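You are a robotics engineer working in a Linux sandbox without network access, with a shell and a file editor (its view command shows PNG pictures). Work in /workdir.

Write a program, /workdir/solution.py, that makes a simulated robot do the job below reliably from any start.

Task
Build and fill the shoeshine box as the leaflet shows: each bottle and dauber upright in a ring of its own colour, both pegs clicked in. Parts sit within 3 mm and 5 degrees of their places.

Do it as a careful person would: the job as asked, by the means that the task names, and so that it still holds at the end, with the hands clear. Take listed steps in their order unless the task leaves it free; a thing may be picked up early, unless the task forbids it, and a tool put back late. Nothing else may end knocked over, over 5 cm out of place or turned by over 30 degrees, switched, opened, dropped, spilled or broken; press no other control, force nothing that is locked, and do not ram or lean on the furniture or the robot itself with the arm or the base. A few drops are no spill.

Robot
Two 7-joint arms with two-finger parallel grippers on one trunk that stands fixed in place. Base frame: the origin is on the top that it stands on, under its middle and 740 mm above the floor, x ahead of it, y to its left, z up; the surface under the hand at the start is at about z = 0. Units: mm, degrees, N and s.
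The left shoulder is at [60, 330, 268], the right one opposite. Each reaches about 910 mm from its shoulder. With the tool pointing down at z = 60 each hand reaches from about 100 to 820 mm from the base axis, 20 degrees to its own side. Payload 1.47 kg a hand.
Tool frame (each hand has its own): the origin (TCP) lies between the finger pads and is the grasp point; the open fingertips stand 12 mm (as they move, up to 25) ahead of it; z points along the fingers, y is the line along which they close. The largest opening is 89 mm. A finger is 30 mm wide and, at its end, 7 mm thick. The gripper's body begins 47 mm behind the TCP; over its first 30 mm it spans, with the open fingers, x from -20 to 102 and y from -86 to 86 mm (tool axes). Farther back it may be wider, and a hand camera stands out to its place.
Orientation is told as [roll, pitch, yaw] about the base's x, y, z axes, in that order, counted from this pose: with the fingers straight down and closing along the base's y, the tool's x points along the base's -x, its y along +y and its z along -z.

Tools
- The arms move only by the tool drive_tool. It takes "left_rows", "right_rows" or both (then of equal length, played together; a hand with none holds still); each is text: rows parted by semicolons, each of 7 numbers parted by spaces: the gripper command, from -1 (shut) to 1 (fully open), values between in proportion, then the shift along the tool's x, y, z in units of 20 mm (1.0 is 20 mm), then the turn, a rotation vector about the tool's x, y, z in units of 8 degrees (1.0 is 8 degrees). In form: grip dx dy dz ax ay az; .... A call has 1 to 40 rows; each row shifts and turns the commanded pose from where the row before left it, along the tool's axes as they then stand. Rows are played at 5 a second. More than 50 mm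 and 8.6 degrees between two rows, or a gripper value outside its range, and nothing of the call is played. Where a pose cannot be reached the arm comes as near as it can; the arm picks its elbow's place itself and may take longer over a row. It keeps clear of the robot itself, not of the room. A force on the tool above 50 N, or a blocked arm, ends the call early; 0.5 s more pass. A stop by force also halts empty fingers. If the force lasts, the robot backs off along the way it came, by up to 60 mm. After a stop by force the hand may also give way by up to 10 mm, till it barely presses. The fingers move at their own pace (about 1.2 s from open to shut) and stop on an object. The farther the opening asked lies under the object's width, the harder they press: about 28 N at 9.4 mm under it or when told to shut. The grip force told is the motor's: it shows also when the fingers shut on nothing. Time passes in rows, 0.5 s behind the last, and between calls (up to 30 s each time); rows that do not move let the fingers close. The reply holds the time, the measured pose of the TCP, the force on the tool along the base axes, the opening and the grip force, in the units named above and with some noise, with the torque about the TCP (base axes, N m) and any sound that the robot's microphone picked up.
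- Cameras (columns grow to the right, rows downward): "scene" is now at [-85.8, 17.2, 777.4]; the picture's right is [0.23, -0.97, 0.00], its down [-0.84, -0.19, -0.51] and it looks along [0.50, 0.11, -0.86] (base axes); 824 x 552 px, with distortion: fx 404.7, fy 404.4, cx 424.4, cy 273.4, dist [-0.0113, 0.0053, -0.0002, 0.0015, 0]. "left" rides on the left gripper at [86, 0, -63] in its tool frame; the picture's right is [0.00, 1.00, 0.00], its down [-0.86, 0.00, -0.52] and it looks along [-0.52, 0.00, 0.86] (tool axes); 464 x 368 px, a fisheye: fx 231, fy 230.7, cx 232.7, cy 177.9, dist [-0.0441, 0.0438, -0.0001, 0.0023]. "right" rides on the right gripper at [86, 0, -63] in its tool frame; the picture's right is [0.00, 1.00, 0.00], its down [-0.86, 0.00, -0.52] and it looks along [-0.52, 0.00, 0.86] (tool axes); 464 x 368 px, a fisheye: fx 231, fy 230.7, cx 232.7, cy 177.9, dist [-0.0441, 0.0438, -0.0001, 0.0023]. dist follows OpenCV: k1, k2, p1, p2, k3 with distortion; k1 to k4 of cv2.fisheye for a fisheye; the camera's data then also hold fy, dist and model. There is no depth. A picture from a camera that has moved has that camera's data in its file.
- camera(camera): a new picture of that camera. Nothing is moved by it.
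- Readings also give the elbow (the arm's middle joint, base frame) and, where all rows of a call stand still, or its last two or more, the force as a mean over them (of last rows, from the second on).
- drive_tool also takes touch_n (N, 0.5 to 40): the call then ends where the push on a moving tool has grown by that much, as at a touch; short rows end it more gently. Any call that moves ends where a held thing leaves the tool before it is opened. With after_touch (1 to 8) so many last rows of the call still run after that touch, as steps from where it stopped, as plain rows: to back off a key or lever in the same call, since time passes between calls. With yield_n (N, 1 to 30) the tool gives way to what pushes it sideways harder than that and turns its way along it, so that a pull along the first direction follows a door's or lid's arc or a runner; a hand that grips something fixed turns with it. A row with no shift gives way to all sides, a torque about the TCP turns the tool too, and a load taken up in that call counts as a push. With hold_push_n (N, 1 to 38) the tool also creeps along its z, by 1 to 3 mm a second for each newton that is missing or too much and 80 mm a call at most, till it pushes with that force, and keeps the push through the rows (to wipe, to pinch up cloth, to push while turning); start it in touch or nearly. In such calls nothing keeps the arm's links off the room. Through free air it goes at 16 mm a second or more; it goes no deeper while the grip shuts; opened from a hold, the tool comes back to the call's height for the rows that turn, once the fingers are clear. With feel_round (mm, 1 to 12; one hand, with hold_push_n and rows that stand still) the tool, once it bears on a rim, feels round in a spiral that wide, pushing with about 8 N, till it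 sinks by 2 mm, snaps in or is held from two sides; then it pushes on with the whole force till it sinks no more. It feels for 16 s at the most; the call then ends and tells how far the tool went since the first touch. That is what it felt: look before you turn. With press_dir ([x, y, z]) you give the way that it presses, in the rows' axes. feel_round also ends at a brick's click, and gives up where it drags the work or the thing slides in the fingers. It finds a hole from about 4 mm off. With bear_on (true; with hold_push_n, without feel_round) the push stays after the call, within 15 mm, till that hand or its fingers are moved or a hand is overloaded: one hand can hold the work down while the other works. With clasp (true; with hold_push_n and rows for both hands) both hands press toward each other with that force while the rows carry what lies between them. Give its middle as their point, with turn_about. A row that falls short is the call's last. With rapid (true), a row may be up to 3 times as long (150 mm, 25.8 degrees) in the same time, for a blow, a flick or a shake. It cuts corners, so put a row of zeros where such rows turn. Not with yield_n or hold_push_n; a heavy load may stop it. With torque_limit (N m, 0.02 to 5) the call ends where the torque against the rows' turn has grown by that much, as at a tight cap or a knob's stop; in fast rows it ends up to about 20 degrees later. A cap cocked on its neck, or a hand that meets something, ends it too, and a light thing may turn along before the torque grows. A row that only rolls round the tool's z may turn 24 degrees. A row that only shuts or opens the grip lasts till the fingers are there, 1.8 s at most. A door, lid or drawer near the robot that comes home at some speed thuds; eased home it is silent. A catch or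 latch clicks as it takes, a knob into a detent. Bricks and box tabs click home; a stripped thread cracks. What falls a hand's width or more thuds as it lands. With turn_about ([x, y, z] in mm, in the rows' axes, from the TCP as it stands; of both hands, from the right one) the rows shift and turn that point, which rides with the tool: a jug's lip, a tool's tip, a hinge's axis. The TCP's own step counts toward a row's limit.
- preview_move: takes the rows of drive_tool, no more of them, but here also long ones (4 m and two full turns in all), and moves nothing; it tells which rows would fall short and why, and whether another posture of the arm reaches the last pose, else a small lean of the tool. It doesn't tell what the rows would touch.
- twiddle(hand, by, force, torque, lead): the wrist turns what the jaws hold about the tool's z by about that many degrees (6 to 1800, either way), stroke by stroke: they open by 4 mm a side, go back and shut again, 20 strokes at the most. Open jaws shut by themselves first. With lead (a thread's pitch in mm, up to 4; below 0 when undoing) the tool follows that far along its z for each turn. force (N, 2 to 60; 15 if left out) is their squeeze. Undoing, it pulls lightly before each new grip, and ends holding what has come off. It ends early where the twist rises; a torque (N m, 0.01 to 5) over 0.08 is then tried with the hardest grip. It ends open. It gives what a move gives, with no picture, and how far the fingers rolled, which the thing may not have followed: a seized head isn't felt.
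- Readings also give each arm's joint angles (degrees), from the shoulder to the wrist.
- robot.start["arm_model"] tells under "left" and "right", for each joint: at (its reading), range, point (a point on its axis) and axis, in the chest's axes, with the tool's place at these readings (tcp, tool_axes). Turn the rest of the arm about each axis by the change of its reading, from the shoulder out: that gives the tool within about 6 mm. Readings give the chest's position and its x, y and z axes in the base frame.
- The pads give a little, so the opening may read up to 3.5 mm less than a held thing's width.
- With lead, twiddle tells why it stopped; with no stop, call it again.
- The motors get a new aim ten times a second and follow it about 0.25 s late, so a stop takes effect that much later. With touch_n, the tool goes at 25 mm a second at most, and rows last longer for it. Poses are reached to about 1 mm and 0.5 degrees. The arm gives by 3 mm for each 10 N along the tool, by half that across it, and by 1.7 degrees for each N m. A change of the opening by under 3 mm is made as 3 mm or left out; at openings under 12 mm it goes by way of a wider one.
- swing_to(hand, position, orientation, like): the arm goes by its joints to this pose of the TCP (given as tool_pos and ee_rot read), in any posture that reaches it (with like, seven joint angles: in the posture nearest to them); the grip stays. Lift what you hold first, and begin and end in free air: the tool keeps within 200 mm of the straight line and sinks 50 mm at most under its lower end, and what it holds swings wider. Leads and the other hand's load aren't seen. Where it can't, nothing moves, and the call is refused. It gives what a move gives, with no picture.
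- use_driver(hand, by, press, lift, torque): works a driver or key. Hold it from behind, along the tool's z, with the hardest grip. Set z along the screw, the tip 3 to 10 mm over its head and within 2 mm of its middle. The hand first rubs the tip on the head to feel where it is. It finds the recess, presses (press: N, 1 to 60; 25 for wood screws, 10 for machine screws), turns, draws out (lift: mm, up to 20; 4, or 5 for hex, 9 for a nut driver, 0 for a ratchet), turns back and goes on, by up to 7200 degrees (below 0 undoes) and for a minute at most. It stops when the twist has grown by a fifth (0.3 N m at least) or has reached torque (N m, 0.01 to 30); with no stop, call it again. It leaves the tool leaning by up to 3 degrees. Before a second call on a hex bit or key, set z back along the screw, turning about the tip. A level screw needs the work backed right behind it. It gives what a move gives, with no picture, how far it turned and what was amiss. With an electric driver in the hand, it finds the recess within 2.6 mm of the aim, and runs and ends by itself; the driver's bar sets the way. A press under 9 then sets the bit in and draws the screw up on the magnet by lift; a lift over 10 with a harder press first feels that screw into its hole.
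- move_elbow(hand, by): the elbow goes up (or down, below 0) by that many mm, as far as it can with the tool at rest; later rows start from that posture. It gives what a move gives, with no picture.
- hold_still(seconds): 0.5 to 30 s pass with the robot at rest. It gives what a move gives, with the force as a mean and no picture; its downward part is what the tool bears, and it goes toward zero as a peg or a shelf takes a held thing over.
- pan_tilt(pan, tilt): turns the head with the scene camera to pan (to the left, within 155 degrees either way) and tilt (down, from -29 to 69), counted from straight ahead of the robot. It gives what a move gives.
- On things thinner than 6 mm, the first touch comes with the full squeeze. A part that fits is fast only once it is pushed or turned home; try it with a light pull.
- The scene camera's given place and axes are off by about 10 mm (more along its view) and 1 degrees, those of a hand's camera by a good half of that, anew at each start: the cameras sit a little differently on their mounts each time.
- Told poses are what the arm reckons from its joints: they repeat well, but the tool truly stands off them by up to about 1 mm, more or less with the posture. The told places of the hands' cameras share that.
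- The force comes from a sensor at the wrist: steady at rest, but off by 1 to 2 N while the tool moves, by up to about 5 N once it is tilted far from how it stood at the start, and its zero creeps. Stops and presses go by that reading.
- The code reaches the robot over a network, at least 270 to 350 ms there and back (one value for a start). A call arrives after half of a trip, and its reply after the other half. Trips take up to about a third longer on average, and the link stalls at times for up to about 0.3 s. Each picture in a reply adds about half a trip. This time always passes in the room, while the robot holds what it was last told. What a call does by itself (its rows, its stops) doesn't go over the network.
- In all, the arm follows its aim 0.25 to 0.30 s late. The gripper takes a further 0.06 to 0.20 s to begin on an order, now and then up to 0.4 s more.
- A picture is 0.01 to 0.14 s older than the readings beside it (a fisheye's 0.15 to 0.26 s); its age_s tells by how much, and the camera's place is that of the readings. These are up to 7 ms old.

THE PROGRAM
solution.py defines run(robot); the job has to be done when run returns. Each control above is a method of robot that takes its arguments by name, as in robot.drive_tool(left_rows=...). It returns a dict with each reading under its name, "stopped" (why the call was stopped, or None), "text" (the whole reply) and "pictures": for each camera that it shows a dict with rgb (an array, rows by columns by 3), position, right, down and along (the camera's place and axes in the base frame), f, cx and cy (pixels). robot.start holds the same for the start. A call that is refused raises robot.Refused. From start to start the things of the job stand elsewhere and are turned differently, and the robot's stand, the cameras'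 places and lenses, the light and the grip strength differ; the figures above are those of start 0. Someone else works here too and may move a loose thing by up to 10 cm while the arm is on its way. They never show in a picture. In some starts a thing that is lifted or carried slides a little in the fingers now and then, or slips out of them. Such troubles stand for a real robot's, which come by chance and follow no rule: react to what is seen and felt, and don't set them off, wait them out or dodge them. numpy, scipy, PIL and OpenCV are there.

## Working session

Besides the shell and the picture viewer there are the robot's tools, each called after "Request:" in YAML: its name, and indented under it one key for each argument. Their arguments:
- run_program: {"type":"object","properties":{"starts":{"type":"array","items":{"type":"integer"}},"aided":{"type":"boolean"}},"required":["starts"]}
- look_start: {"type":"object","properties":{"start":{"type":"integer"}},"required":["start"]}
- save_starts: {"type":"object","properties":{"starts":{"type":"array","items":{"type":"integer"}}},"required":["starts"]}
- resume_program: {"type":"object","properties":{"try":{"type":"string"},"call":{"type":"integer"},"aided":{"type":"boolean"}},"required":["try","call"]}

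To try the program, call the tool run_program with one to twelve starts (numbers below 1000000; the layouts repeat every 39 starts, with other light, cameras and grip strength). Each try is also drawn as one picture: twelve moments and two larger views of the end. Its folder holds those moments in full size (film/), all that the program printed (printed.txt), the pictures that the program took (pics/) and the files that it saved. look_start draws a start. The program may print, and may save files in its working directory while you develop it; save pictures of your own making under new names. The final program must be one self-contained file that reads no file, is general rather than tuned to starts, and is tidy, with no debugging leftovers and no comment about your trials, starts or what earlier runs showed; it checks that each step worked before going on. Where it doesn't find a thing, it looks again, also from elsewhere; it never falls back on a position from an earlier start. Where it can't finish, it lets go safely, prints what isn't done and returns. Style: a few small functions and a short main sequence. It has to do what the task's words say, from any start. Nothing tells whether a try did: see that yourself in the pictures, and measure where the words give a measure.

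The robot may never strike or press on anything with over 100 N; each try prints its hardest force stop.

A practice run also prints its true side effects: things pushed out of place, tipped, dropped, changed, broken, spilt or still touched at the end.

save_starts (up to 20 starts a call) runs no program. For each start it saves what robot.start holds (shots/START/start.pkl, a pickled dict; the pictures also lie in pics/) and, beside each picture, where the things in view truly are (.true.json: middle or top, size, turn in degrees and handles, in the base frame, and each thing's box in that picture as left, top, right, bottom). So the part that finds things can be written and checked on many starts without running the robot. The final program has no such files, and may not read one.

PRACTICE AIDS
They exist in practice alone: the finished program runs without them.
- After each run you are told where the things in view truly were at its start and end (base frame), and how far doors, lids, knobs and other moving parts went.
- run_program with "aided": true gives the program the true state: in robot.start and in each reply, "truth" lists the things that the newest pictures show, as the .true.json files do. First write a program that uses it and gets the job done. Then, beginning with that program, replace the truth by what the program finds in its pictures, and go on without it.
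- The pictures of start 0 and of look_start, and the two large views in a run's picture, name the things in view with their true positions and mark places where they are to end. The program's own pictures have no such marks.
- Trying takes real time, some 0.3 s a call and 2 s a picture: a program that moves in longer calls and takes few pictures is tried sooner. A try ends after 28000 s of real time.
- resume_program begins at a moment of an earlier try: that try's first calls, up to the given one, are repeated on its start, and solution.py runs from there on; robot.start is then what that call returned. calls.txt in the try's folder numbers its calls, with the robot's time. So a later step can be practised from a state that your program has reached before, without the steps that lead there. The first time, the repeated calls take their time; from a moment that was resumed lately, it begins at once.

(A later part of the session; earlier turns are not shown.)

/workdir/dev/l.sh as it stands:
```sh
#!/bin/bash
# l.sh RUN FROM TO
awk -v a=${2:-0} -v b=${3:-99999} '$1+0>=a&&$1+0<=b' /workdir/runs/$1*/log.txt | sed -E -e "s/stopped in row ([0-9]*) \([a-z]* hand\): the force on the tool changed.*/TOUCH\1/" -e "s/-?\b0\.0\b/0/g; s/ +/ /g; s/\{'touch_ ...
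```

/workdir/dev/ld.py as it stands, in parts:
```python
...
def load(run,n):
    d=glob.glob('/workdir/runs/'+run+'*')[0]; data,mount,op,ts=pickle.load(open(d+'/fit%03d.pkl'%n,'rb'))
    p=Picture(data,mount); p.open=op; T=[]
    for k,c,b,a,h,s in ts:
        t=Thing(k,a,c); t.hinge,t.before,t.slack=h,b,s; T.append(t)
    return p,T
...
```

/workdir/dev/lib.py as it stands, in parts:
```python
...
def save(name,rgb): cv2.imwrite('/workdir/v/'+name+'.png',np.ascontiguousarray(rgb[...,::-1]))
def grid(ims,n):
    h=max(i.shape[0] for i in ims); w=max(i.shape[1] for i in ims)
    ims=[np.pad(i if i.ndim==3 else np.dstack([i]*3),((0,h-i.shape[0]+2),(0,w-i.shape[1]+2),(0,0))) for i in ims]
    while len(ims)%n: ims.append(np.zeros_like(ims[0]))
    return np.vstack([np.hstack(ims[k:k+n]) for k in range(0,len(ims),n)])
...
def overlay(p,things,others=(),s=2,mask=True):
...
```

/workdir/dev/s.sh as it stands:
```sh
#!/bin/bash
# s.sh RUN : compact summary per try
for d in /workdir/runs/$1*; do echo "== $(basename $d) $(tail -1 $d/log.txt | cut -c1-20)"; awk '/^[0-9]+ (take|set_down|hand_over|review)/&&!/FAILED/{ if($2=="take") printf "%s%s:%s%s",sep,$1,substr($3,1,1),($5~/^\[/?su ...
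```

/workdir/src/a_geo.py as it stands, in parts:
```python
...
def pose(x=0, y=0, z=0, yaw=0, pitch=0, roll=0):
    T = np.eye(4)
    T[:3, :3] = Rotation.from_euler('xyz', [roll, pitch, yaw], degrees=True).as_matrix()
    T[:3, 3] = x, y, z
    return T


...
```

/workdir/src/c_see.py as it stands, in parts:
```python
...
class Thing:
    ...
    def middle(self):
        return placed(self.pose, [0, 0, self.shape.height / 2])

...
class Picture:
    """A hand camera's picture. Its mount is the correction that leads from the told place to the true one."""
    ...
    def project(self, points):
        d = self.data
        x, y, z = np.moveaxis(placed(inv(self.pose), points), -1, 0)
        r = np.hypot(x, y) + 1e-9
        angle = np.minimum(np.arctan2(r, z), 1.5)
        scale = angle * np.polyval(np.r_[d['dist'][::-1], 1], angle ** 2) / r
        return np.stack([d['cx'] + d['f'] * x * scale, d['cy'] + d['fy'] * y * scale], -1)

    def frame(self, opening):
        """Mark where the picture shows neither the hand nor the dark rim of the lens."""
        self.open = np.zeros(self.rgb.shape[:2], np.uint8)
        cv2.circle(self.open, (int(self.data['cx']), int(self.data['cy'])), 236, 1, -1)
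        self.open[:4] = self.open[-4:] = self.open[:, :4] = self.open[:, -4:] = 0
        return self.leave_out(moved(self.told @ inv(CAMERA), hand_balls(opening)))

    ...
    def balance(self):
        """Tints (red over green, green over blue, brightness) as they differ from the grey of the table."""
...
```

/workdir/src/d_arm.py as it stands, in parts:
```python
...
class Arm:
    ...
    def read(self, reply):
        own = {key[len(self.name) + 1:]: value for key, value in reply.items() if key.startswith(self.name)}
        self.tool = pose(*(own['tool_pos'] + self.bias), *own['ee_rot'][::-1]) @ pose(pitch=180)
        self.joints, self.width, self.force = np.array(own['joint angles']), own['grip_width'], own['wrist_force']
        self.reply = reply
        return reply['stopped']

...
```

Request:
run_program:
  starts: [3,12]
  aided: true

```text
start 3: the program ran to its end; ended at 3132 s after 1628 calls; force stops 0; side effects: none; picture: runs/027_start3/film.png
truly, at the start (base frame, mm): shoeshine frame middle [285.0, -131.0, 75.0], turned -172.0 degrees; side board middle [240.0, -440.0, 31.0], turned -90.0 degrees; side board middle [290.0, -440.0, 31.0], turned -90.0 degrees; cream bottle middle [308.0, 84.0, 44.0], turned -73.0 degrees; cream dauber middle [503.0, -65.0, 43.0], turned 151.0 degrees; cream bottle middle [410.0, -307.0, 44.0], turned 15.0 degrees; cream dauber middle [412.0, 112.0, 43.0], turned 80.0 degrees; cream bottle middle [333.0, 303.0, 44.0], turned -13.0 degrees; cream dauber middle [330.0, 20.0, 43.0], turned 142.0 degrees; cream bottle middle [101.0, 121.0, 44.0], turned 26.0 degrees; cream dauber middle [66.0, -48.0, 43.0], turned -10.0 degrees; hole plate middle [469.0, 315.0, 16.0], turned 103.0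 degrees; top bar middle [462.0, -701.0, 19.0], turned -8.0 degrees; footrest middle [543.0, -455.0, 14.0], turned 163.0 degrees; lock peg middle [258.0, -260.0, 21.0], turned -60.0 degrees; lock peg middle [600.0, -599.0, 21.0], turned -177.0 degrees
truly, at the end (base frame, mm): shoeshine frame middle [283.0, -135.0, 75.0], turned -172.0 degrees; side board middle [292.0, -202.0, 38.0], turned 8.0 degrees; side board middle [275.0, -68.0, 38.0], turned -172.0 degrees; cream bottle middle [195.0, -120.0, 57.0], turned -21.0 degrees; cream dauber middle [202.0, -182.0, 56.0], turned 129.0 degrees; cream bottle middle [253.0, -112.0, 57.0], turned 7.0 degrees; cream dauber middle [260.0, -173.0, 56.0], turned 13.0 degrees; cream bottle middle [310.0, -105.0, 57.0], turned -110.0 degrees; cream bottle middle [367.0, -97.0, 57.0], turned -13.0 degrees; hole plate middle [284.0, -134.0, 54.0], turned 8.0 degrees; top bar middle [283.0, -135.0, 146.0], turned 7.0 degrees; footrest middle [543.0, -455.0, 14.0], turned 163.0 degrees; lock peg middle [181.0, -241.0, 14.0], turned -169.0 degrees; lock peg middle [151.0, -153.0, 143.0], turned -79.0 degrees
board: dropped on purpose
bottle: dropped on purpose
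dauber: dropped on purpose
peg: dropped on purpose
peg: out of reach
peg: no grip reaches it
peg: no grip reaches it
peg: no grip reaches it
peg: no grip reaches it
peg: no grip reaches it
peg: no grip reaches it
peg: no grip reaches it
peg: no grip reaches it
peg: no grip reaches it
peg: no grip reaches it
peg: no grip reaches it
peg: no grip reaches it
peg: no grip reaches it
peg: no grip reaches it
peg: no grip reaches it
peg: no grip reaches it
peg: no grip reaches it
not done: rest, peg

start 12: the program ran to its end; ended at 559 s after 286 calls; force stops 0; side effects: none; picture: runs/027_start12/film.png
truly, at the start (base frame, mm): shoeshine frame middle [365.0, 28.0, 75.0], turned 99.0 degrees; side board middle [190.0, -340.0, 31.0], turned -90.0 degrees; side board middle [240.0, -340.0, 31.0], turned -90.0 degrees; cream bottle middle [217.0, 350.0, 44.0], turned -113.0 degrees; cream dauber middle [163.0, 19.0, 43.0], turned -105.0 degrees; cream bottle middle [165.0, 343.0, 44.0], turned 70.0 degrees; cream dauber middle [256.0, 253.0, 43.0], turned 36.0 degrees; cream bottle middle [197.0, 443.0, 44.0], turned -40.0 degrees; cream dauber middle [69.0, 167.0, 43.0], turned 113.0 degrees; cream bottle middle [80.0, 76.0, 44.0], turned 9.0 degrees; cream dauber middle [318.0, 446.0, 43.0], turned 95.0 degrees; hole plate middle [458.0, 316.0, 16.0], turned -157.0 degrees; top bar middle [300.0, -418.0, 19.0], turned -93.0 degrees; footrest middle [476.0, -295.0, 14.0], turned 180.0 degrees; lock peg middle [427.0, -381.0, 21.0], turned 83.0 degrees; lock peg middle [627.0, -339.0, 21.0], turned 114.0 degrees
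truly, at the end (base frame, mm): shoeshine frame middle [365.0, 28.0, 75.0], turned 99.0 degrees; side board middle [228.0, -28.0, 25.0], turned 90.0 degrees; side board middle [166.0, -59.0, 4.0], turned 86.0 degrees; cream bottle middle [217.0, 350.0, 44.0], turned -113.0 degrees; cream dauber middle [100.0, 35.0, 12.0], turned -95.0 degrees; cream bottle middle [165.0, 343.0, 44.0], turned 70.0 degrees; cream dauber middle [256.0, 253.0, 43.0], turned 36.0 degrees; cream bottle middle [197.0, 443.0, 44.0], turned -40.0 degrees; cream dauber middle [69.0, 167.0, 43.0], turned 113.0 degrees; cream bottle middle [80.0, 76.0, 44.0], turned 9.0 degrees; hole plate middle [458.0, 316.0, 16.0], turned -157.0 degrees; top bar middle [300.0, -418.0, 19.0], turned -93.0 degrees; footrest middle [476.0, -295.0, 14.0], turned 180.0 degrees; lock peg middle [427.0, -381.0, 21.0], turned 83.0 degrees; lock peg middle [627.0, -339.0, 21.0], turned 114.0 degrees
board: dropped on purpose
board: out of reach
board: out of reach
board: out of reach
board: out of reach
board: out of reach
board: out of reach
board: out of reach
board: out of reach
board: out of reach
board: out of reach
board: out of reach
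board: out of reach
board: out of reach
board: out of reach
board: out of reach
board: out of reach
board: out of reach
board: out of reach
board: something is in the way
not done: plate, rest, bar, board, board, black bottle, brown bottle, red bottle, blue bottle, black dauber, brown dauber, red dauber, blue dauber, peg, peg
```

```bash
cd /workdir; dev/s.sh 027_start3 | head -60; dev/s.sh 027_start12 | head -70
```

```text
== 027_start3 END 1628 real 4337 {
35:rboa
      51 r {} z149.2 F [0.1 0.0 0.0] M [-0.02, 0.0, 0.02] w 88.8 {'heard': 'thud'} 
   53 DROPPED board
 56:REVIEW
   87 search12 board q0.87 [147.9 120.9 1.6]  err[-1.1 -0.1 -2.4] tilt89/90 19s
   110 search3 board q0.94 [148.5 120.8 3.1]  err[-0.5 -0.2 -0.9] tilt89/90 5s
   110 search12 board q0.95 [239.0 -439.4 30.7]  err[-1.0 0.6 -0.3] 0.2 15s
   136 search3 board q0.84 [238.7 -440.7 32.2]  err[-1.3 -0.7 1.2] 0.2 5s
   136 search12 blue bottle q0.88 [92.1 120.7 42.9]  err[-0.9 -0.3 -1.1] tilt1/0 13s
   165 search3 blue bottle q0.57 [92.8 121.1 42.5]  err[-0.2 0.1 -1.5] tilt1/0 4s
 171:rboa 200:lboa 209:HAND_OVER 216:rboa 252:lpla 276:lblu-b
   290 DROPPED blue bottle
 293:REVIEW
   324 search12 blue bottle q0.94 [173.1 130.4 16.8]  err[-0.9 -0.6 -1.2] tilt89/90 16s
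   346 search3 blue bottle q0.78 [173.2 130.3 17.9]  err[-0.8 -0.7 -0.1] tilt90/90 4s
 346:lred-b 368:lbla-b 394:rbro-b 414:rblu-b 439:lred-d
   452 DROPPED red dauber
 455:REVIEW
   485 search12 red dauber q0.86 [273.5 57.4 11.7]  err[-1.5 -0.6 -0.3] tilt91/90 15s
   503 search3 red dauber q0.69 [273.6 57.4 12.1]  err[-1.4 -0.6 0.1] tilt90/90 4s
 503:lbro-d 530:rbla-d 551:rred-d 577:lblu-d 605:rbar! 664:rpeg
      674 r {} z148.9 F [-0.5 -1.5 0.7] M [0.14, -0.08, -0.09] w 88.8 {'heard': 'thud'} 
   676 DROPPED peg
 679:REVIEW
   710 search12 peg q0.83 [175.8 -236.8 9.1]  err[-5.2 4.2 -4.9] tilt105/106 9s
   730 search3 peg q0.73 [177.8 -240.0 13.2]  err[-3.2 1.0 -0.8] tilt98/106 2s
 730:rpeg 759:rpeg
   762 take FAILED out of reach
 766:REVIEW
   796 search12 peg q0.72 [178.0 -238.8 12.1]  err[-3.0 2.2 -1.9] tilt84/106 8s
   816 search3 peg q0.76 [171.8 -234.1 0.0]  err[-9.2 6.9 -14.0] tilt96/106 2s
 819:REVIEW
   850 search12 peg q0.78 [178.4 -239.6 7.3]  err[-2.6 1.4 -6.7] tilt86/106 8s
   870 search3 peg q0.80 [178.1 -239.6 14.4]  err[-2.9 1.4 0.4] tilt102/106 2s
 873:REVIEW
   904 search12 peg q0.79 [180.0 -240.8 21.6]  err[-1.0 0.2 7.6] tilt98/106 8s
   924 search3 peg q0.89 [176.4 -239.5 10.2]  err[-4.6 1.5 -3.8] tilt90/106 2s
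 927:REVIEW
   958 search12 peg q0.93 [181.3 -241.7 19.2]  err[0.3 -0.7 5.2] tilt102/106 8s
   978 search3 peg q0.84 [175.1 -240.0 7.4]  err[-5.9 1.0 -6.6] tilt87/106 2s
 981:REVIEW
   1012 search12 peg q0.76 [175.6 -231.6 4.2]  err[-5.4 9.4 -9.8] tilt101/106 8s
   1032 search3 peg q0.81 [178.4 -239.2 15.5]  err[-2.6 1.8 1.5] tilt105/106 2s
 1035:REVIEW
   1066 search12 peg q0.81 [178.0 -242.3 6.4]  err[-3.0 -1.3 -7.6] tilt99/106 8s
   1086 search3 peg q0.80 [177.3 -239.8 11.7]  err[-3.7 1.2 -2.3] tilt97/106 2s
 1089:REVIEW
   1120 search12 peg q0.88 [178.7 -239.1 10.4]  err[-2.3 1.9 -3.6] tilt90/106 8s
   1140 search3 peg q0.75 [174.3 -241.1 7.2]  err[-6.7 -0.1 -6.8] tilt80/106 2s
 1143:REVIEW
   1174 search12 peg q0.80 [178.9 -240.5 11.8]  err[-2.1 0.5 -2.2] tilt99/106 8s
   1194 search3 peg q0.78 [173.9 -240.6 6.6]  err[-7.1 0.4 -7.4] tilt80/106 2s
 1197:REVIEW
   1228 search12 peg q0.84 [204.4 -222.5 23.1]  err[23.4 18.5 9.1] tilt19/106 8s
   1248 search3 peg q0.73 [177.4 -239.8 12.2]  err[-3.6 1.2 -1.8] tilt100/106 2s
 1251:REVIEW
   1282 search12 peg q0.89 [420.0 -126.3 132.9]  err[269.0 26.7 -10.1] tilt7/0 7s
   1300 search3 peg q0.78 [339.2 -89.3 60.7]  err[188.2 63.7 -82.3] tilt73/0 2s
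 1303:REVIEW
== 027_start12 END 286 real 798 {'s
35:rboa
      51 r {} z148.7 F [-0.5 0.3 -0.1] M [-0.06, -0.08, 0.02] w 88.8 {'heard': 'thud'} 
   53 DROPPED board
 56:REVIEW
   87 search12 board q0.90 [165.2 -58.2 1.7]  err[-0.8 0.8 -2.3] tilt89/90 18s
   110 search3 board q0.82 [166.4 -59.6 4.7]  err[0.4 -0.6 0.7] tilt89/90 5s
   110 search12 black dauber q0.78 [99.3 35.7 11.0]  err[-0.7 0.7 -1.0] tilt90/90 12s
   139 search3 black dauber q0.68 [98.4 36.4 11.8]  err[-1.6 1.4 -0.2] tilt90/90 3s
 145:rboa
   148 take FAILED out of reach
 150:rboa
   152 take FAILED out of reach
 154:rboa
   156 take FAILED out of reach
 162:lboa
   166 take FAILED out of reach
 168:lboa
   172 take FAILED out of reach
 174:lboa
   178 take FAILED out of reach
 185:rboa
   188 take FAILED out of reach
 190:rboa
   192 take FAILED out of reach
 198:lboa
   202 take FAILED out of reach
 204:lboa
   208 take FAILED out of reach
 210:lboa
   214 take FAILED out of reach
 216:lboa
   220 take FAILED out of reach
 227:rboa
   230 take FAILED out of reach
 232:rboa
   234 take FAILED out of reach
 236:rboa
   238 take FAILED out of reach
 240:rboa
   242 take FAILED out of reach
 244:rboa
   246 take FAILED out of reach
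 248:rboa
   250 take FAILED out of reach
 252:rboa 259:SET_DOWN
   268 set_down FAILED something is in the way
 270:SET_DOWN
```

View /workdir/runs/027_start3/film.png

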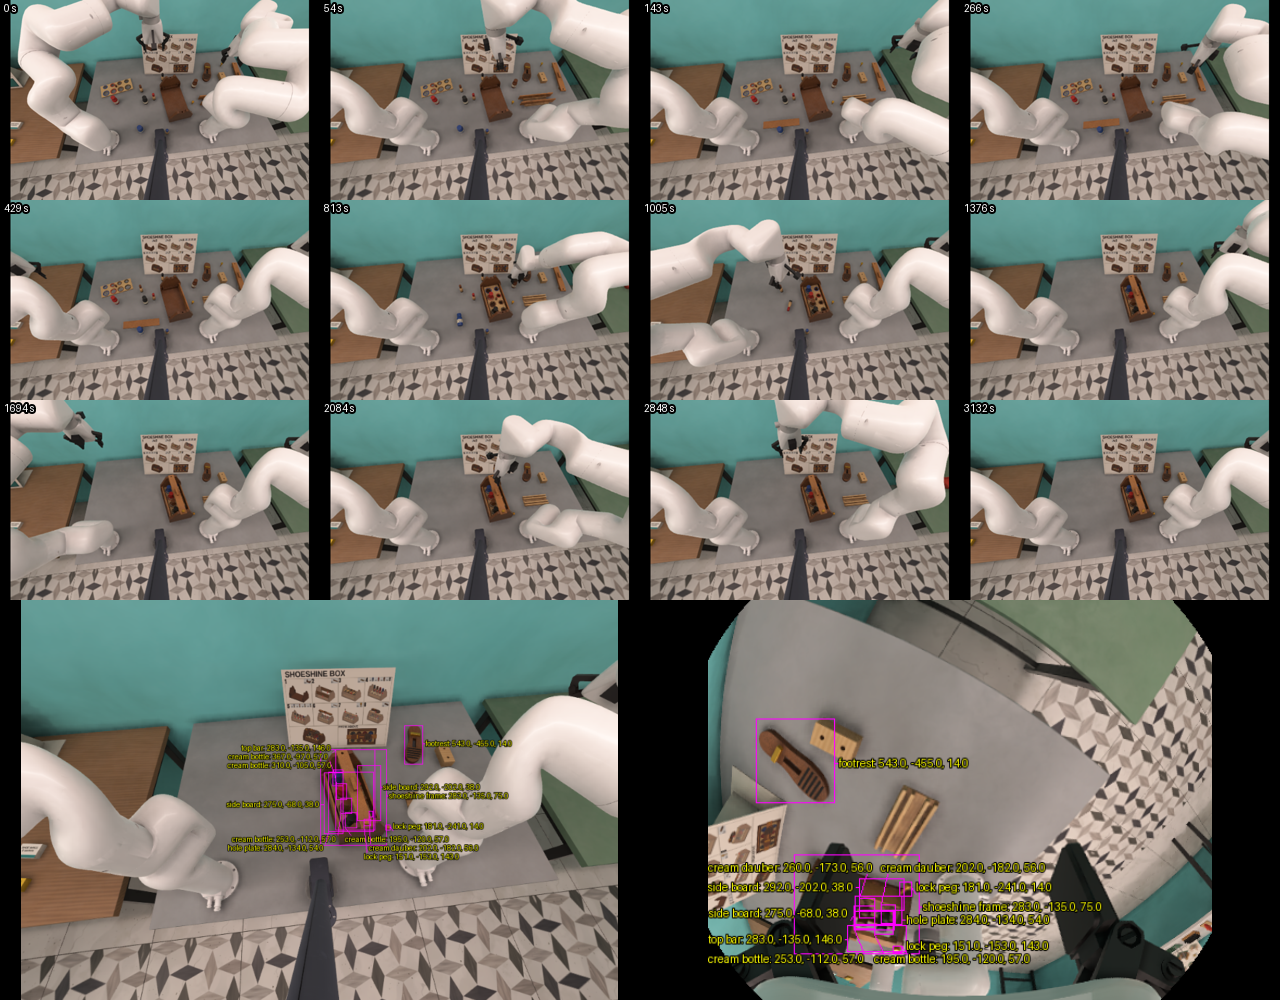

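```bash
cd /workdir && W=150 dev/l.sh 027_start3 200 252; W=150 dev/l.sh 027_start3 414 439;  W=150 dev/l.sh 027_start3 551 664; W=200 dev/l.sh 027_start3 730 766
```

```text
200 take left board [148.0 40.9 24.2] twist-17 lean-0 w50
 207 fit1 board [-0.7 1.5 -0.8 0 0 -0.2] q0.99 err[-1.2 1.3 -1.6] tilt89/90
 208 l t5 z24.6 F [0.4 0.4 -0.4] M [-0.06, 0.05, 0.01] w 66.0 
 208 lower 0.5
 209 fingers 0 -> 49.9 
209 hand_over left board
 216 fit1 board [0.7 2.1 0.2 -0.4 -0.5 0] q0.91 err[-1.5 -0.9 0.4] 0.3
216 take right board [303.4 -158.8 206.4] twist-1 lean-0 w8
 222 fit1 board [-0.4 0.7 -0.1 0 0 0.3] q0.86 err[-1.9 -0.2 0.3] 0.6
 223 r t5 z205.6 F [-0.1 -0.8 0.1] M [0.12, -0.03, 0.01] w 24.0 
 223 lower -0.2
 224 fingers 0 -> 7.9 
 225 fingers 66 -> 66.0 
232 put right board
 237 fit1 board [0 0.8 0.7 0.2 0 -0.2] q0.89 err[-1.9 0.2 -1.0] -0.1
 237 fit1 frame [0.8 -0.3 -0.3 0 0 -0.1] q0.79 err[-2.3 0 -0.7] -0.3
 239 fit1 board [0 0 0.4 0 -0.2 0] q0.84 err[-2.3 0 -0.6] -0.2
 239 fit2 frame [-0.1 -0.1 0.3 0 0 0] q0.82 err[-2.3 -0.1 -0.4] -0.3
 240 r t5 z117.5 F [-0.1 -1.0 -0.5] M [0.15, -0.03, 0.02] w 7.9 
 241 r t3 z112.8 F [0 -0.7 1.3] M [0.09, 0.09, -0.03] w 7.9 TOUCH5
 241 lower 7.3
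 242 r {'hold_push_n': 4 z104.5 F [0.6 -4.9 1.0] M [-0.07, -0.02, -0.01] w 7.9 
 244 r t4 z100.6 F [-0.2 2.6 -1.1] M [0.23, 0.02, 0.02] w 7.9 TOUCH5
 245 r t6 z63.7 F [0 3.3 0] M [0.2, 0.04, -0.02] w 7.9 TOUCH15
 246 fit1 board [0 0 0.3 0 -0.2 0] q1.00 err[-3.0 -0.4 -1.2] -0.4
 246 fit1 frame [-0.6 -0.2 0.7 0 0 -0.1] q0.63 err[-3.0 -0.6 0.3] -0.4
246 insert True [-0.9 0.4 -0.5 0.1 -0.1 0]
 247 fingers 16 -> 16.1 
252 take left plate [475.7 315.8 32.0] twist15 lean-0 w16
414 take right blue bottle [215.7 137.8 31.2] twist89 lean-57 w30
 420 fit1 blue bottle [0.4 0.2 -0.4 0 0 0.4] q0.86 err[-0.4 -0.5 -0.4] tilt90/90
 421 r t5 z31.7 F [-1.3 0.5 -0.4] M [-0.1, -0.07, 0.15] w 45.6 
 421 lower 1.4
 422 fingers 0 -> 30.0 
422 put right blue bottle
 428 fit1 blue bottle [-0.9 0.1 1.1 -0.2 -1.2 0.1] q0.70 err[-0.2 0.3 0.2] tilt2/1
 428 fit1 plate [2.4 -1.5 0.2 0 0 0.1] q0.98 err[-0.7 -1.1 -0.2] 0.7
 430 fit1 blue bottle [-0.7 -0.1 0.7 -0.1 0.9 0.1] q0.73 err[-0.7 0 0.6] tilt1/1
 430 fit2 plate [0.2 0.1 0.6 0 0 0] q0.98 err[-0.6 -1.0 0.4] 0.6
 431 r t5 z137.9 F [-0.5 -0.8 -0.4] M [0.13, -0.03, 0.06] w 30.0 
 432 r t4 z100.6 F [-0.3 -0.4 0.7] M [0.11, -0.03, 0.05] w 30.0 TOUCH15
 433 fit1 blue bottle [-0.1 0 0.1 -0.1 0.8 0] q0.63 err[-0.5 -0.5 0.1] tilt1/0
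 433 fit1 plate [0.3 -0.4 0.1 0 0 0.1] q0.93 err[-0.2 -1.4 0.6] 0.7
433 insert True [0.7 -0.5 0.6 0 -0.6 0.2]
 434 fingers 37.7 -> 37.7 
439 take left red dauber [328.2 19.9 85.0] twist4 lean0 w17
551 take right red dauber [235.8 69.6 26.1] twist-84 lean-60 w17
 558 fit1 red dauber [-0.9 0.6 -0.1 0 0 0.3] q0.74 err[-2.3 0 0.1] tilt90/90
 559 r t5 z24.9 F [0.7 -0.9 0.7] M [0.07, 0.2, 0.06] w 33.6 
 559 lower 0
 560 fingers 0 -> 17.5 
560 put right red dauber
 566 fit1 red dauber [-0.6 -0.3 -0.7 0.1 0.4 0] q0.67 err[-1.6 0.8 1.8] tilt1/0
 566 fit1 plate [1.9 1.5 0.4 0 0 0] q0.98 err[-2.0 1.5 0.1] 0.5
 568 fit1 red dauber [0 0 -0.3 0 0.2 0] q0.64 err[-1.8 0.8 1.7] tilt0/1
 568 fit2 plate [-0.2 0 0.4 0 0 0] q0.97 err[-2.2 1.4 0.5] 0.5
 569 r t5 z132.2 F [-0.2 -1.4 0.7] M [0.05, 0.01, -0.04] w 17.5 
 570 r t4 z95.6 F [-0.8 -1.0 1.4] M [0, -0.03, -0.06] w 17.5 TOUCH15
 571 fit1 red dauber [0 0 0.9 -0.1 1.5 0.1] q0.63 err[-2.2 0.3 0.9] tilt2/0
 571 fit1 plate [-0.4 1.0 0 0 0 0] q0.96 err[-2.7 2.4 0.5] -0.4
571 insert True [2.4 -0.1 1.0 -0.2 -1.6 -0.2]
 572 fingers 25.2 -> 25.7 
577 take left blue dauber [64.9 -48.0 85.0] twist29 lean-0 w17
 584 fit1 blue dauber [0 -0.8 0.1 0 0 0] q0.72 err[-1.1 -0.8 0.1] tilt0/0
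 585 l t5 z85.5 F [0.9 0.3 -0.8] M [-0.05, 0.12, 0.02] w 33.6 
 585 lower -0.2
 586 fingers 0 -> 18.0 
586 put left blue dauber
 592 fit1 blue dauber [-0.3 0.9 -0.7 0.9 0.1 0] q0.82 err[-2.0 0.7 1.3] tilt1/1
 592 fit1 plate [1.0 -2.0 0.1 0 0 -0.2] q0.99 err[-1.5 0.5 0.5] -0.6
 594 fit1 blue dauber [0.2 0 -0.5 0.2 0.3 0] q0.76 err[-2.0 -0.3 1.8] tilt0/1
 594 fit2 plate [-0.1 0 0.1 0 0 0.1] q0.99 err[-1.5 0.5 0.7] -0.6
 595 l t5 z134.6 F [0.6 0.1 -0.7] M [-0.03, 0.08, 0.01] w 18.0 
 596 l t4 z115.7 F [0.7 0.5 -0.7] M [-0.08, 0.11, 0.01] w 18.0 TOUCH11
 597 l t6 z98.9 F [1.0 0.3 -0.1] M [-0.06, 0.13, 0.01] w 18.0 TOUCH8
 598 fit1 blue dauber [0.2 0 0.4 0 -1.0 0] q0.70 err[-1.4 0 1.4] tilt1/1
 598 fit1 plate [0 0.4 0.3 0 0 0] q0.94 err[-1.5 0.9 0.9] -0.5
598 insert True [0.3 0.8 0.9 0.6 0.2 -0.4]
 599 fingers 25.2 -> 24.7 
605 take right bar [462.1 -698.4 47.5] twist34 lean0 w14
 611 fit1 bar [-2.4 -1.9 -2.0 0 0 -0.1] q0.95 err[-2.3 0.6 -2.0] -0.4
 612 r t5 z46.5 F [-0.7 -1.1 2.0] M [0.15, -0.08, 0] w 29.5 
 612 lower 1.2
 613 fingers 0 -> 13.9 
613 put right bar
 619 fit1 bar [0.1 1.1 0.2 -0.2 -0.3 -0.2] q0.79 err[-2.1 0.3 -2.0] 0.5
 619 fit1 frame [-1.5 -0.9 -1.0 0 0 0.1] q0.90 err[-1.9 -0.2 0.4] -0.4
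 621 fit1 bar [0.2 0 0 0.2 0 0] q0.82 err[-3.2 -0.1 -1.7] 0.5
 621 fit2 frame [0.5 -0.6 -0.5 0 0 -0.1] q0.90 err[-1.3 -0.7 0] -0.6
 622 r t5 z193.4 F [-0.5 -1.1 -0.3] M [0.17, -0.07, 0.02] w 13.9 
 623 r t3 z186.4 F [-0.6 -1.0 -0.5] M [0.22, -0.05, 0.05] w 13.9 TOUCH6
 623 lower 5.0
 624 r {'hold_push_n': 4 z183.0 F [-2.2 -9.6 3.7] M [0.02, -0.27, -0.03] w 13.9 
 626 r t4 z182.1 F [-1.2 -1.2 0.3] M [0.16, -0.1, -0.01] w 13.9 TOUCH3
 627 r t6 z181.6 F [-0.4 -1.4 0] M [0.21, -0.08, 0.02] w 13.9 TOUCH4
 628 r t4 z182.1 F [-1.0 1.4 -0.6] M [0.33, -0.07, 0.01] w 13.9 TOUCH2
 629 r t4 z180.6 F [-1.1 -0.7 0.5] M [0.24, -0.19, 0.1] w 13.9 TOUCH5
 630 r t4 z179.4 F [-1.1 -1.3 0.3] M [0.2, -0.07, 0.02] w 13.9 TOUCH6
 631 r t4 z179.6 F [-0.7 -1.1 -0.3] M [0.22, -0.09, 0.06] w 13.9 TOUCH4
 632 r t4 z180.9 F [-1.1 2.1 -1.1] M [0.35, -0.03, 0.06] w 13.9 TOUCH3
 633 r t4 z181.7 F [-2.0 1.9 -0.9] M [0.33, -0.03, 0.04] w 13.9 TOUCH3
 634 r t4 z180.6 F [-1.0 -0.4 -0.4] M [0.28, -0.1, 0.03] w 13.9 TOUCH6
 635 r t4 z182.7 F [-0.1 -1.7 -0.2] M [0.24, -0.01, 0.01] w 13.9 TOUCH4
 636 r t4 z181.8 F [1.2 -4.3 -0.9] M [0.09, -0.12, 0.02] w 13.9 TOUCH3
 637 r t4 z181.3 F [-0.2 -2.2 -0.3] M [0.2, -0.06, -0.07] w 13.9 TOUCH2
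 638 r t4 z182.6 F [0.5 -5.4 0.2] M [0.12, -0.1, -0.02] w 13.9 TOUCH3
 639 r t4 z183.4 F [-0.4 -2.3 0.4] M [0.25, -0.11, 0.01] w 13.9 TOUCH5
 640 r t4 z185.1 F [-1.1 0.9 0.1] M [0.3, -0.08, -0.06] w 13.9 TOUCH5
 641 r t4 z186.7 F [-0.9 -0.2 -1.0] M [0.27, -0.08, -0.21] w 13.9 TOUCH5
 642 r t4 z186.8 F [-0.4 -0.8 0] M [0.24, 0.02, -0.11] w 13.9 TOUCH2
 643 r t4 z186.5 F [-1.1 0 -0.1] M [0.24, 0.1, -0.25] w 13.9 TOUCH2
643 insert None [1.6 1.6 11.0 0.4 -0.2 0.1]
 649 fit1 bar [-0.2 0 0.2 0 1.3 0] q0.81 err[-2.2 -0.1 -0.9] 0.5
 649 fit1 frame [-1.3 -0.4 -0.4 0 0 0.3] q0.90 err[-2.0 0.3 -0.4] -0.2
 651 fit1 bar [-0.2 0 0.1 0.1 0 0] q0.82 err[-2.9 0.1 -1.2] 0.4
 651 fit2 frame [0.4 -0.5 0.1 0 0 -0.1] q0.88 err[-1.6 -0.2 -0.3] -0.4
 652 r t5 z192.9 F [-1.2 -0.7 0.7] M [0.28, -0.17, 0.12] w 13.9 
 653 r t3 z186.0 F [-0.6 -0.9 -0.2] M [0.26, 0.01, 0.03] w 13.9 TOUCH6
 653 lower 5.1
 654 r {'hold_push_n': 4 z182.0 F [-2.9 -10.4 5.8] M [0.07, -0.2, -0.02] w 13.9 
 656 r t4 z181.5 F [-1.4 -2.0 0.3] M [0.25, -0.1, -0.02] w 13.9 TOUCH3
 657 r t6 z182.5 F [-2.8 -1.3 1.3] M [0.23, -0.12, 0.09] w 13.9 TOUCH3
 658 r t4 z183.3 F [-0.8 2.1 -1.0] M [0.36, -0.07, 0.07] w 13.9 TOUCH3
 659 r t4 z182.8 F [-0.4 -1.2 -0.3] M [0.23, -0.04, 0.05] w 13.9 TOUCH5
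 660 r t4 z181.7 F [-0.3 -1.4 -0.2] M [0.2, -0.04, 0] w 13.9 TOUCH5
 661 r t4 z174.9 F [0.3 -1.6 2.7] M [0.15, 0.36, 0] w 13.9 
 662 fit1 bar [-0.2 0 0.1 -0.1 0.1 0] q0.75 err[-3.0 0 -1.4] -0.4
 662 fit1 frame [-0.6 1.2 0.3 0 0 0.1] q0.79 err[-2.4 0.5 0] -0.2
662 insert True [0.7 0.3 -0.9 -0.1 -0.1 -0.2]
 663 fingers 21.6 -> 21.1 
664 take right peg [258.4 -259.7 55.5] twist26 lean0 w18
730 search3 peg q0.73 [177.8 -240.0 13.2] err[-3.2 1.0 -0.8] tilt98/106 2s
730 take right peg [599.2 -596.3 55.5] twist-4 lean0 w18
 737 fit1 peg [-1.5 -1.5 0 0 0 0] q0.94 err[-2.3 1.1 -0.5] tilt0/0
 738 r t5 z54.2 F [-0.4 -1.4 1.0] M [0.21, -0.05, 0.01] w 33.6 
 738 lower -2.9
 739 fingers 0 -> 17.5 
739 put right peg
 746 fit1 peg [0.3 0.1 1.1 -0.1 -1.9 0] q0.83 err[-0.7 0 1.3] tilt2/1
 746 fit1 bar [0.5 0.3 -0.5 0 0 0.1] q0.91 err[-1.1 -0.3 -1.5] -0.3
 748 fit1 peg [-0.3 0 0.6 0 -0.2 0] q0.87 err[-1.0 -0.3 1.4] tilt0/2
 748 fit2 bar [0.1 0.1 0.2 0 0 0.1] q0.87 err[-1.2 -0.4 -1.2] -0.3
 749 r t5 z207.6 F [-0.2 -1.4 0.5] M [0.19, -0.02, 0.01] w 17.5 
 750 r t4 z194.1 F [0.3 -0.8 -2.4] M [0.21, 0.02, 0] w 17.5 TOUCH8
 751 {'stopped': 'stopped in row 1 (right hand): it sank and bears again, or is held from two sides; the commanded pose is now the measured one', 't': 1447.4, 'the right tool went since the first touc
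 751 r {'hold_push_n': 9, 'feel_round': 3 z187.4 F [0.1 -0.7 1.8] M [0.21, -0.02, 0.01] w 17.5 stopped in row 1 (right hand): it sank and bears again, or is held from two sides; the commanded pose is 
 752 r t6 z187.1 F [0.6 -0.2 0.4] M [0.27, -0.01, 0.01] w 17.5 TOUCH4
 753 fit1 peg [-0.1 -0.2 0.2 0.1 0.4 0] q0.84 err[-0.7 0.8 1.5] tilt0/0
 753 fit1 bar [-0.3 0.4 -0.1 0 0 -0.1] q0.84 err[-0.9 -0.8 -1.3] -0.3
753 insert True [1.5 -0.3 11.3 -0.3 -0.3 0.2]
 754 fingers 25.8 -> 25.7 
 756 fingers 0 -> 0 
 758 r t32 z187.3 F [-0.5 -1.9 2.0] M [0.12, 0.02, 0.01] w 0 {'heard': 'snap'} TOUCH13
 758 lower 30.3
759 take right peg [180.0 -263.9 30.6] twist36 lean-51 w18
 762 right hand would fall short: row 7, 8, 9, 10 (row 7: the arm would meet the robot's body; short by 15.0 mm and 0 degrees; no clear posture reaches the last pose from here; it does with the tool t
762 take FAILED out of reach
 763 fingers 89 -> 88.8 
 764 fingers 89 -> 88.8 
 765 fingers 89 -> 88.8 
 766 fingers 89 -> 88.8 
766 review
```

```bash
cd /workdir && W=330 dev/l.sh 027_start12 35 47; W=330 dev/l.sh 027_start12 145 300 | grep -v FAILED
```

```text
35 take right board [241.2 -339.5 57.0] twist-87 lean0 w8
 41 fit1 board [0.8 0 -0.5 0 0 0.2] q0.96 err[1.9 0.5 -0.5] 0.1
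 42 r t5 z56.4 F [-0.7 0 -0.1] M [0, -0.1, 0] w 23.7 
 42 lower 0.8
 43 fingers 0 -> 8.0 
145 take right board [191.4 -342.4 61.6] twist95 lean-30 w8
 148 right hand would fall short: row 9, 10 (row 9: the arm would meet the robot's body; short by 27.0 mm and 0 degrees; no clear posture reaches the last pose from here; it does with the tool turned by [0, 13.0, 8.0] degrees about the base axes)
 149 fingers 89 -> 88.8 
 150 fingers 89 -> 88.8 
150 take right board [191.4 -338.2 61.6] twist-86 lean-30 w8
 152 right hand would fall short: row 5, 6, 7, 8, 9, 10 (row 5: the arm would meet the robot's body; short by 7.0 mm and 0 degrees; no clear posture reaches the last pose from here)
 153 fingers 89 -> 88.8 
 154 fingers 89 -> 88.8 
154 take right board [191.4 -370.6 59.1] twist107 lean-15 w8
 156 right hand would fall short: row 8, 9, 10 (row 8: the arm would meet the robot's body; short by 7.0 mm and 0 degrees; no clear posture reaches the last pose from here; it does with the tool turned by [0, 29.0, 8.0] degrees about the base axes)
 157 fingers 89 -> 88.8 
 158 fingers 89 -> 88.8 
162 take left board [191.4 -340.0 59.1] twist-11 lean-15 w8
 166 left hand would fall short: row 2, 3, 4, 5, 6, 7, 8, 9, 10, 11, 12 (row 2: the arm would meet the other arm; short by 10.0 mm and 0 degrees; no clear posture reaches the last pose from here; it does with the tool turned by [-11.0, 10.0, -3.0] degrees about the base axes)
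 167 fingers 89 -> 88.8 
 168 fingers 89 -> 88.8 
168 take left board [191.4 -310.0 59.1] twist-12 lean-15 w8
 172 left hand would fall short: row 3, 4, 5, 6, 7, 8, 9, 10, 11, 12 (row 3: the arm would meet the other arm; short by 28.0 mm and 0 degrees; no clear posture reaches the last pose from here; it does with the tool turned by [-15.0, 0, 0] degrees about the base axes)
 173 fingers 89 -> 88.3 
 174 fingers 89 -> 88.8 
174 take left board [191.4 -338.2 61.6] twist-11 lean-30 w8
 178 left hand would fall short: row 3, 4, 5, 6, 7, 8, 9, 10, 11, 12 (row 3: the arm would meet the other arm; short by 8.0 mm and 0 degrees; no clear posture reaches the last pose from here; it does with the tool turned by [-11.0, 9.0, -5.0] degrees about the base axes)
 179 fingers 89 -> 88.8 
 180 fingers 89 -> 88.8 
185 take right board [191.4 -312.4 61.6] twist-98 lean30 w8
 188 right hand would fall short: row 8, 9, 10 (row 8: the arm would meet the robot's body; short by 33.0 mm and 0 degrees; no clear posture reaches the last pose from here; it does with the tool turned by [-11.0, 9.0, 5.0] degrees about the base axes)
 189 fingers 89 -> 88.8 
 190 fingers 89 -> 88.3 
190 take right board [191.4 -312.4 61.6] twist82 lean-30 w8
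 192 right hand would fall short: row 5, 6, 7, 8, 9, 10 (row 5: the arm would meet the robot's body; short by 17.0 mm and 0 degrees; no clear posture reaches the last pose from here)
 193 fingers 89 -> 88.8 
 194 fingers 89 -> 88.3 
198 take left board [191.4 -368.2 61.6] twist-11 lean-30 w8
 202 left hand would fall short: row 3, 4, 5, 6, 7, 8, 9, 10, 11, 12, 13 (row 3: the arm would meet the other arm; short by 4.0 mm and 0 degrees; no clear posture reaches the last pose from here; it does with the tool turned by [-11.0, 9.0, -5.0] degrees about the base axes)
 203 fingers 89 -> 88.8 
 204 fingers 89 -> 88.3 
204 take left board [191.3 -280.3 57.0] twist-12 lean-0 w8
 208 left hand would fall short: row 2, 3, 4, 5, 6, 7, 8, 9, 10, 11 (row 2: the arm would meet the other arm; short by 31.0 mm and 0 degrees; no clear posture reaches the last pose from here; it does with the tool turned by [-11.0, 11.0, 0] degrees about the base axes)
 209 fingers 89 -> 88.3 
 210 fingers 89 -> 88.3 
210 take left board [191.4 -398.2 61.6] twist-10 lean-30 w8
 214 left hand would fall short: row 3, 4, 5, 6, 7, 8, 9, 10, 11, 12, 13, 14 (row 3: the arm would meet the other arm; short by 6.0 mm and 0 degrees; no clear posture reaches the last pose from here; it does with the tool turned by [-11.0, 9.0, -5.0] degrees about the base axes)
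 215 fingers 89 -> 88.8 
 216 fingers 89 -> 88.3 
216 take left board [191.4 -370.0 59.1] twist-11 lean-15 w8
 220 left hand would fall short: row 2, 3, 4, 5, 6, 7, 8, 9, 10, 11, 12, 13 (row 2: the arm would meet the other arm; short by 10.0 mm and 0 degrees; no clear posture reaches the last pose from here; it does with the tool turned by [-11.0, 10.0, -3.0] degrees about the base axes)
 221 fingers 89 -> 88.8 
 222 fingers 89 -> 88.3 
227 take right board [191.4 -342.4 61.6] twist-85 lean30 w8
 230 right hand would fall short: row 9, 10 (row 9: the arm would meet the robot's body; short by 26.0 mm and 0 degrees; no clear posture reaches the last pose from here; it does with the tool turned by [-11.0, 9.0, 5.0] degrees about the base axes)
 231 fingers 89 -> 88.8 
 232 fingers 89 -> 88.8 
232 take right board [191.4 -372.4 61.6] twist-72 lean30 w8
 234 right hand would fall short: row 10 (row 10: the arm would meet the robot's body; short by 35.0 mm and 0 degrees; no clear posture reaches the last pose from here; it does with the tool turned by [-21.0, 18.0, 11.0] degrees about the base axes)
 235 fingers 89 -> 88.8 
 236 fingers 89 -> 88.8 
236 take right board [191.4 -372.4 61.6] twist108 lean-30 w8
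 238 right hand would fall short: row 10 (row 10: the arm would meet the robot's body; short by 33.0 mm and 0 degrees; no clear posture reaches the last pose from here; it does with the tool turned by [0, 26.0, 15.0] degrees about the base axes)
 239 fingers 89 -> 88.8 
 240 fingers 89 -> 88.8 
240 take right board [191.4 -308.2 61.6] twist-99 lean-30 w8
 242 right hand would fall short: row 6, 7, 8, 9, 10 (row 6: the arm would meet the robot's body; short by 15.0 mm and 0 degrees; no clear posture reaches the last pose from here)
 243 fingers 89 -> 88.8 
 244 fingers 89 -> 88.8 
244 take right board [191.4 -308.2 61.6] twist81 lean30 w8
 246 right hand would fall short: row 6, 7, 8, 9, 10 (row 6: the arm would meet the robot's body; short by 17.0 mm and 0 degrees; no clear posture reaches the last pose from here)
 247 fingers 89 -> 88.8 
 248 fingers 89 -> 88.8 
248 take right board [191.4 -338.2 61.6] twist94 lean30 w8
 250 right hand would fall short: row 5, 6, 7, 8, 9, 10 (row 5: the arm would meet the robot's body; short by 7.0 mm and 0 degrees; no clear posture reaches the last pose from here)
 251 fingers 89 -> 88.8 
 252 fingers 89 -> 88.8 
252 take right board [191.4 -402.4 61.6] twist-61 lean30 w8
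 257 fit1 board [0.7 1.5 -0.3 0 0 0] q0.67 err[2.1 1.2 -0.3] 0
 258 r t5 z60.7 F [-0.2 -0.4 0.4] M [0.02, -0.03, -0.02] w 24.3 
 258 lower 0.1
 259 fingers 0 -> 8.0 
259 set_down right board
 266 fit1 board [-0.6 -0.7 0.4 -0.2 0.2 0] q0.94 err[1.4 -1.7 -1.3] -0.2
268 NEWPLACE side board [229.0, -27.0, 33.0] [1.0, 65.0] 90.0 tools [290.4 709.7 360.2] [231.3 33.8 86.1]
 268 r t3 z66.9 F [-0.2 -0.5 -0.3] M [0.12, -0.04, -0.02] w 8.0 TOUCH12
 268 lower 12.7
 269 fingers 89 -> 88.8 
270 set_down right board
 276 fit1 board [0.1 -0.8 0.2 0.3 -1.2 0.5] q0.37 err[0.6 -3.1 5.2] -0.4
 276 fit1 board [-0.1 0 0.9 -0.1 -4.0 0] q0.98 err[2.0 -1.7 -0.3] 0.3
 278 r t3 z55.7 F [-0.1 -0.6 0.5] M [0.13, -0.02, -0.01] w 8.0 TOUCH16
 278 lower 1.4
 279 fingers 24 -> 24.0 
 281 fingers 89 -> 88.8 
```

```bash
cd /workdir && W=420 dev/l.sh 025_start12 35 110 | grep -v fit | head -20; grep -n "short" runs/025_start12/calls.txt | head -3; cat > dev/f5.py <<'E'
exec(open('/workdir/dev/lib.py').read())
def load_search(f):
    P,(k,c,T),known,hunches,a,truth=pickle.load(open(glob.glob('/workdir/runs/'+f)[0],'rb'))
    return [Picture(d,m).frame(89).balance() for d,m in P],Thing(k,T,c),[Thing(k,T,c) for k,c,T in known],hunches,a,truth
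def crop(p,t,K,n=50,s=4):
    im=overlay(p,[t],K,s)[::-1,::-1]; u=(p.project(t.middle())+.5)*s
    return cv2.getRectSubPix(np.ascontiguousarray(im),(2*n*s,2*n*s),tuple(u))
if __name__=='__main__':
    ims=[]
    for f in sys.argv[1:]:
        P,t,K,h,a,tr=load_search(f); print(len(P),[(p.pose[:3,3]-t.middle()).round() for p in P])
        ims+=[crop(p,t,K) for p in P[:3]]
    save('a',grid(ims,3))
E
python3 dev/f5.py '027_start3/search730*' '027_start3/search816*'
```

```text
35 take right board [241.1 -339.6 57.0] yaw-90 lean0
 40 spot board 0.18 [243.1 -340.2 6.0]
 71 spot board 0.29 [492.5 795.0 6.0]
71 take FAILED it has been moved
71 take left board [496.7 795.2 59.1] yaw-0 lean-15
 76 spot board 0.26 [583.9 1044.7 6.0]
 107 spot board 0.29 [495.0 795.0 6.0]
107 take FAILED it has been moved
107 take left board [497.8 795.0 59.1] yaw-0 lean-15
3 [array([-43., 105., 175.]), array([ 91.,  60., 255.]), array([ 71., -78., 175.])]
3 [array([-54.,  86., 192.]), array([ 86.,  70., 271.]), array([ 93., -71., 192.])]
```

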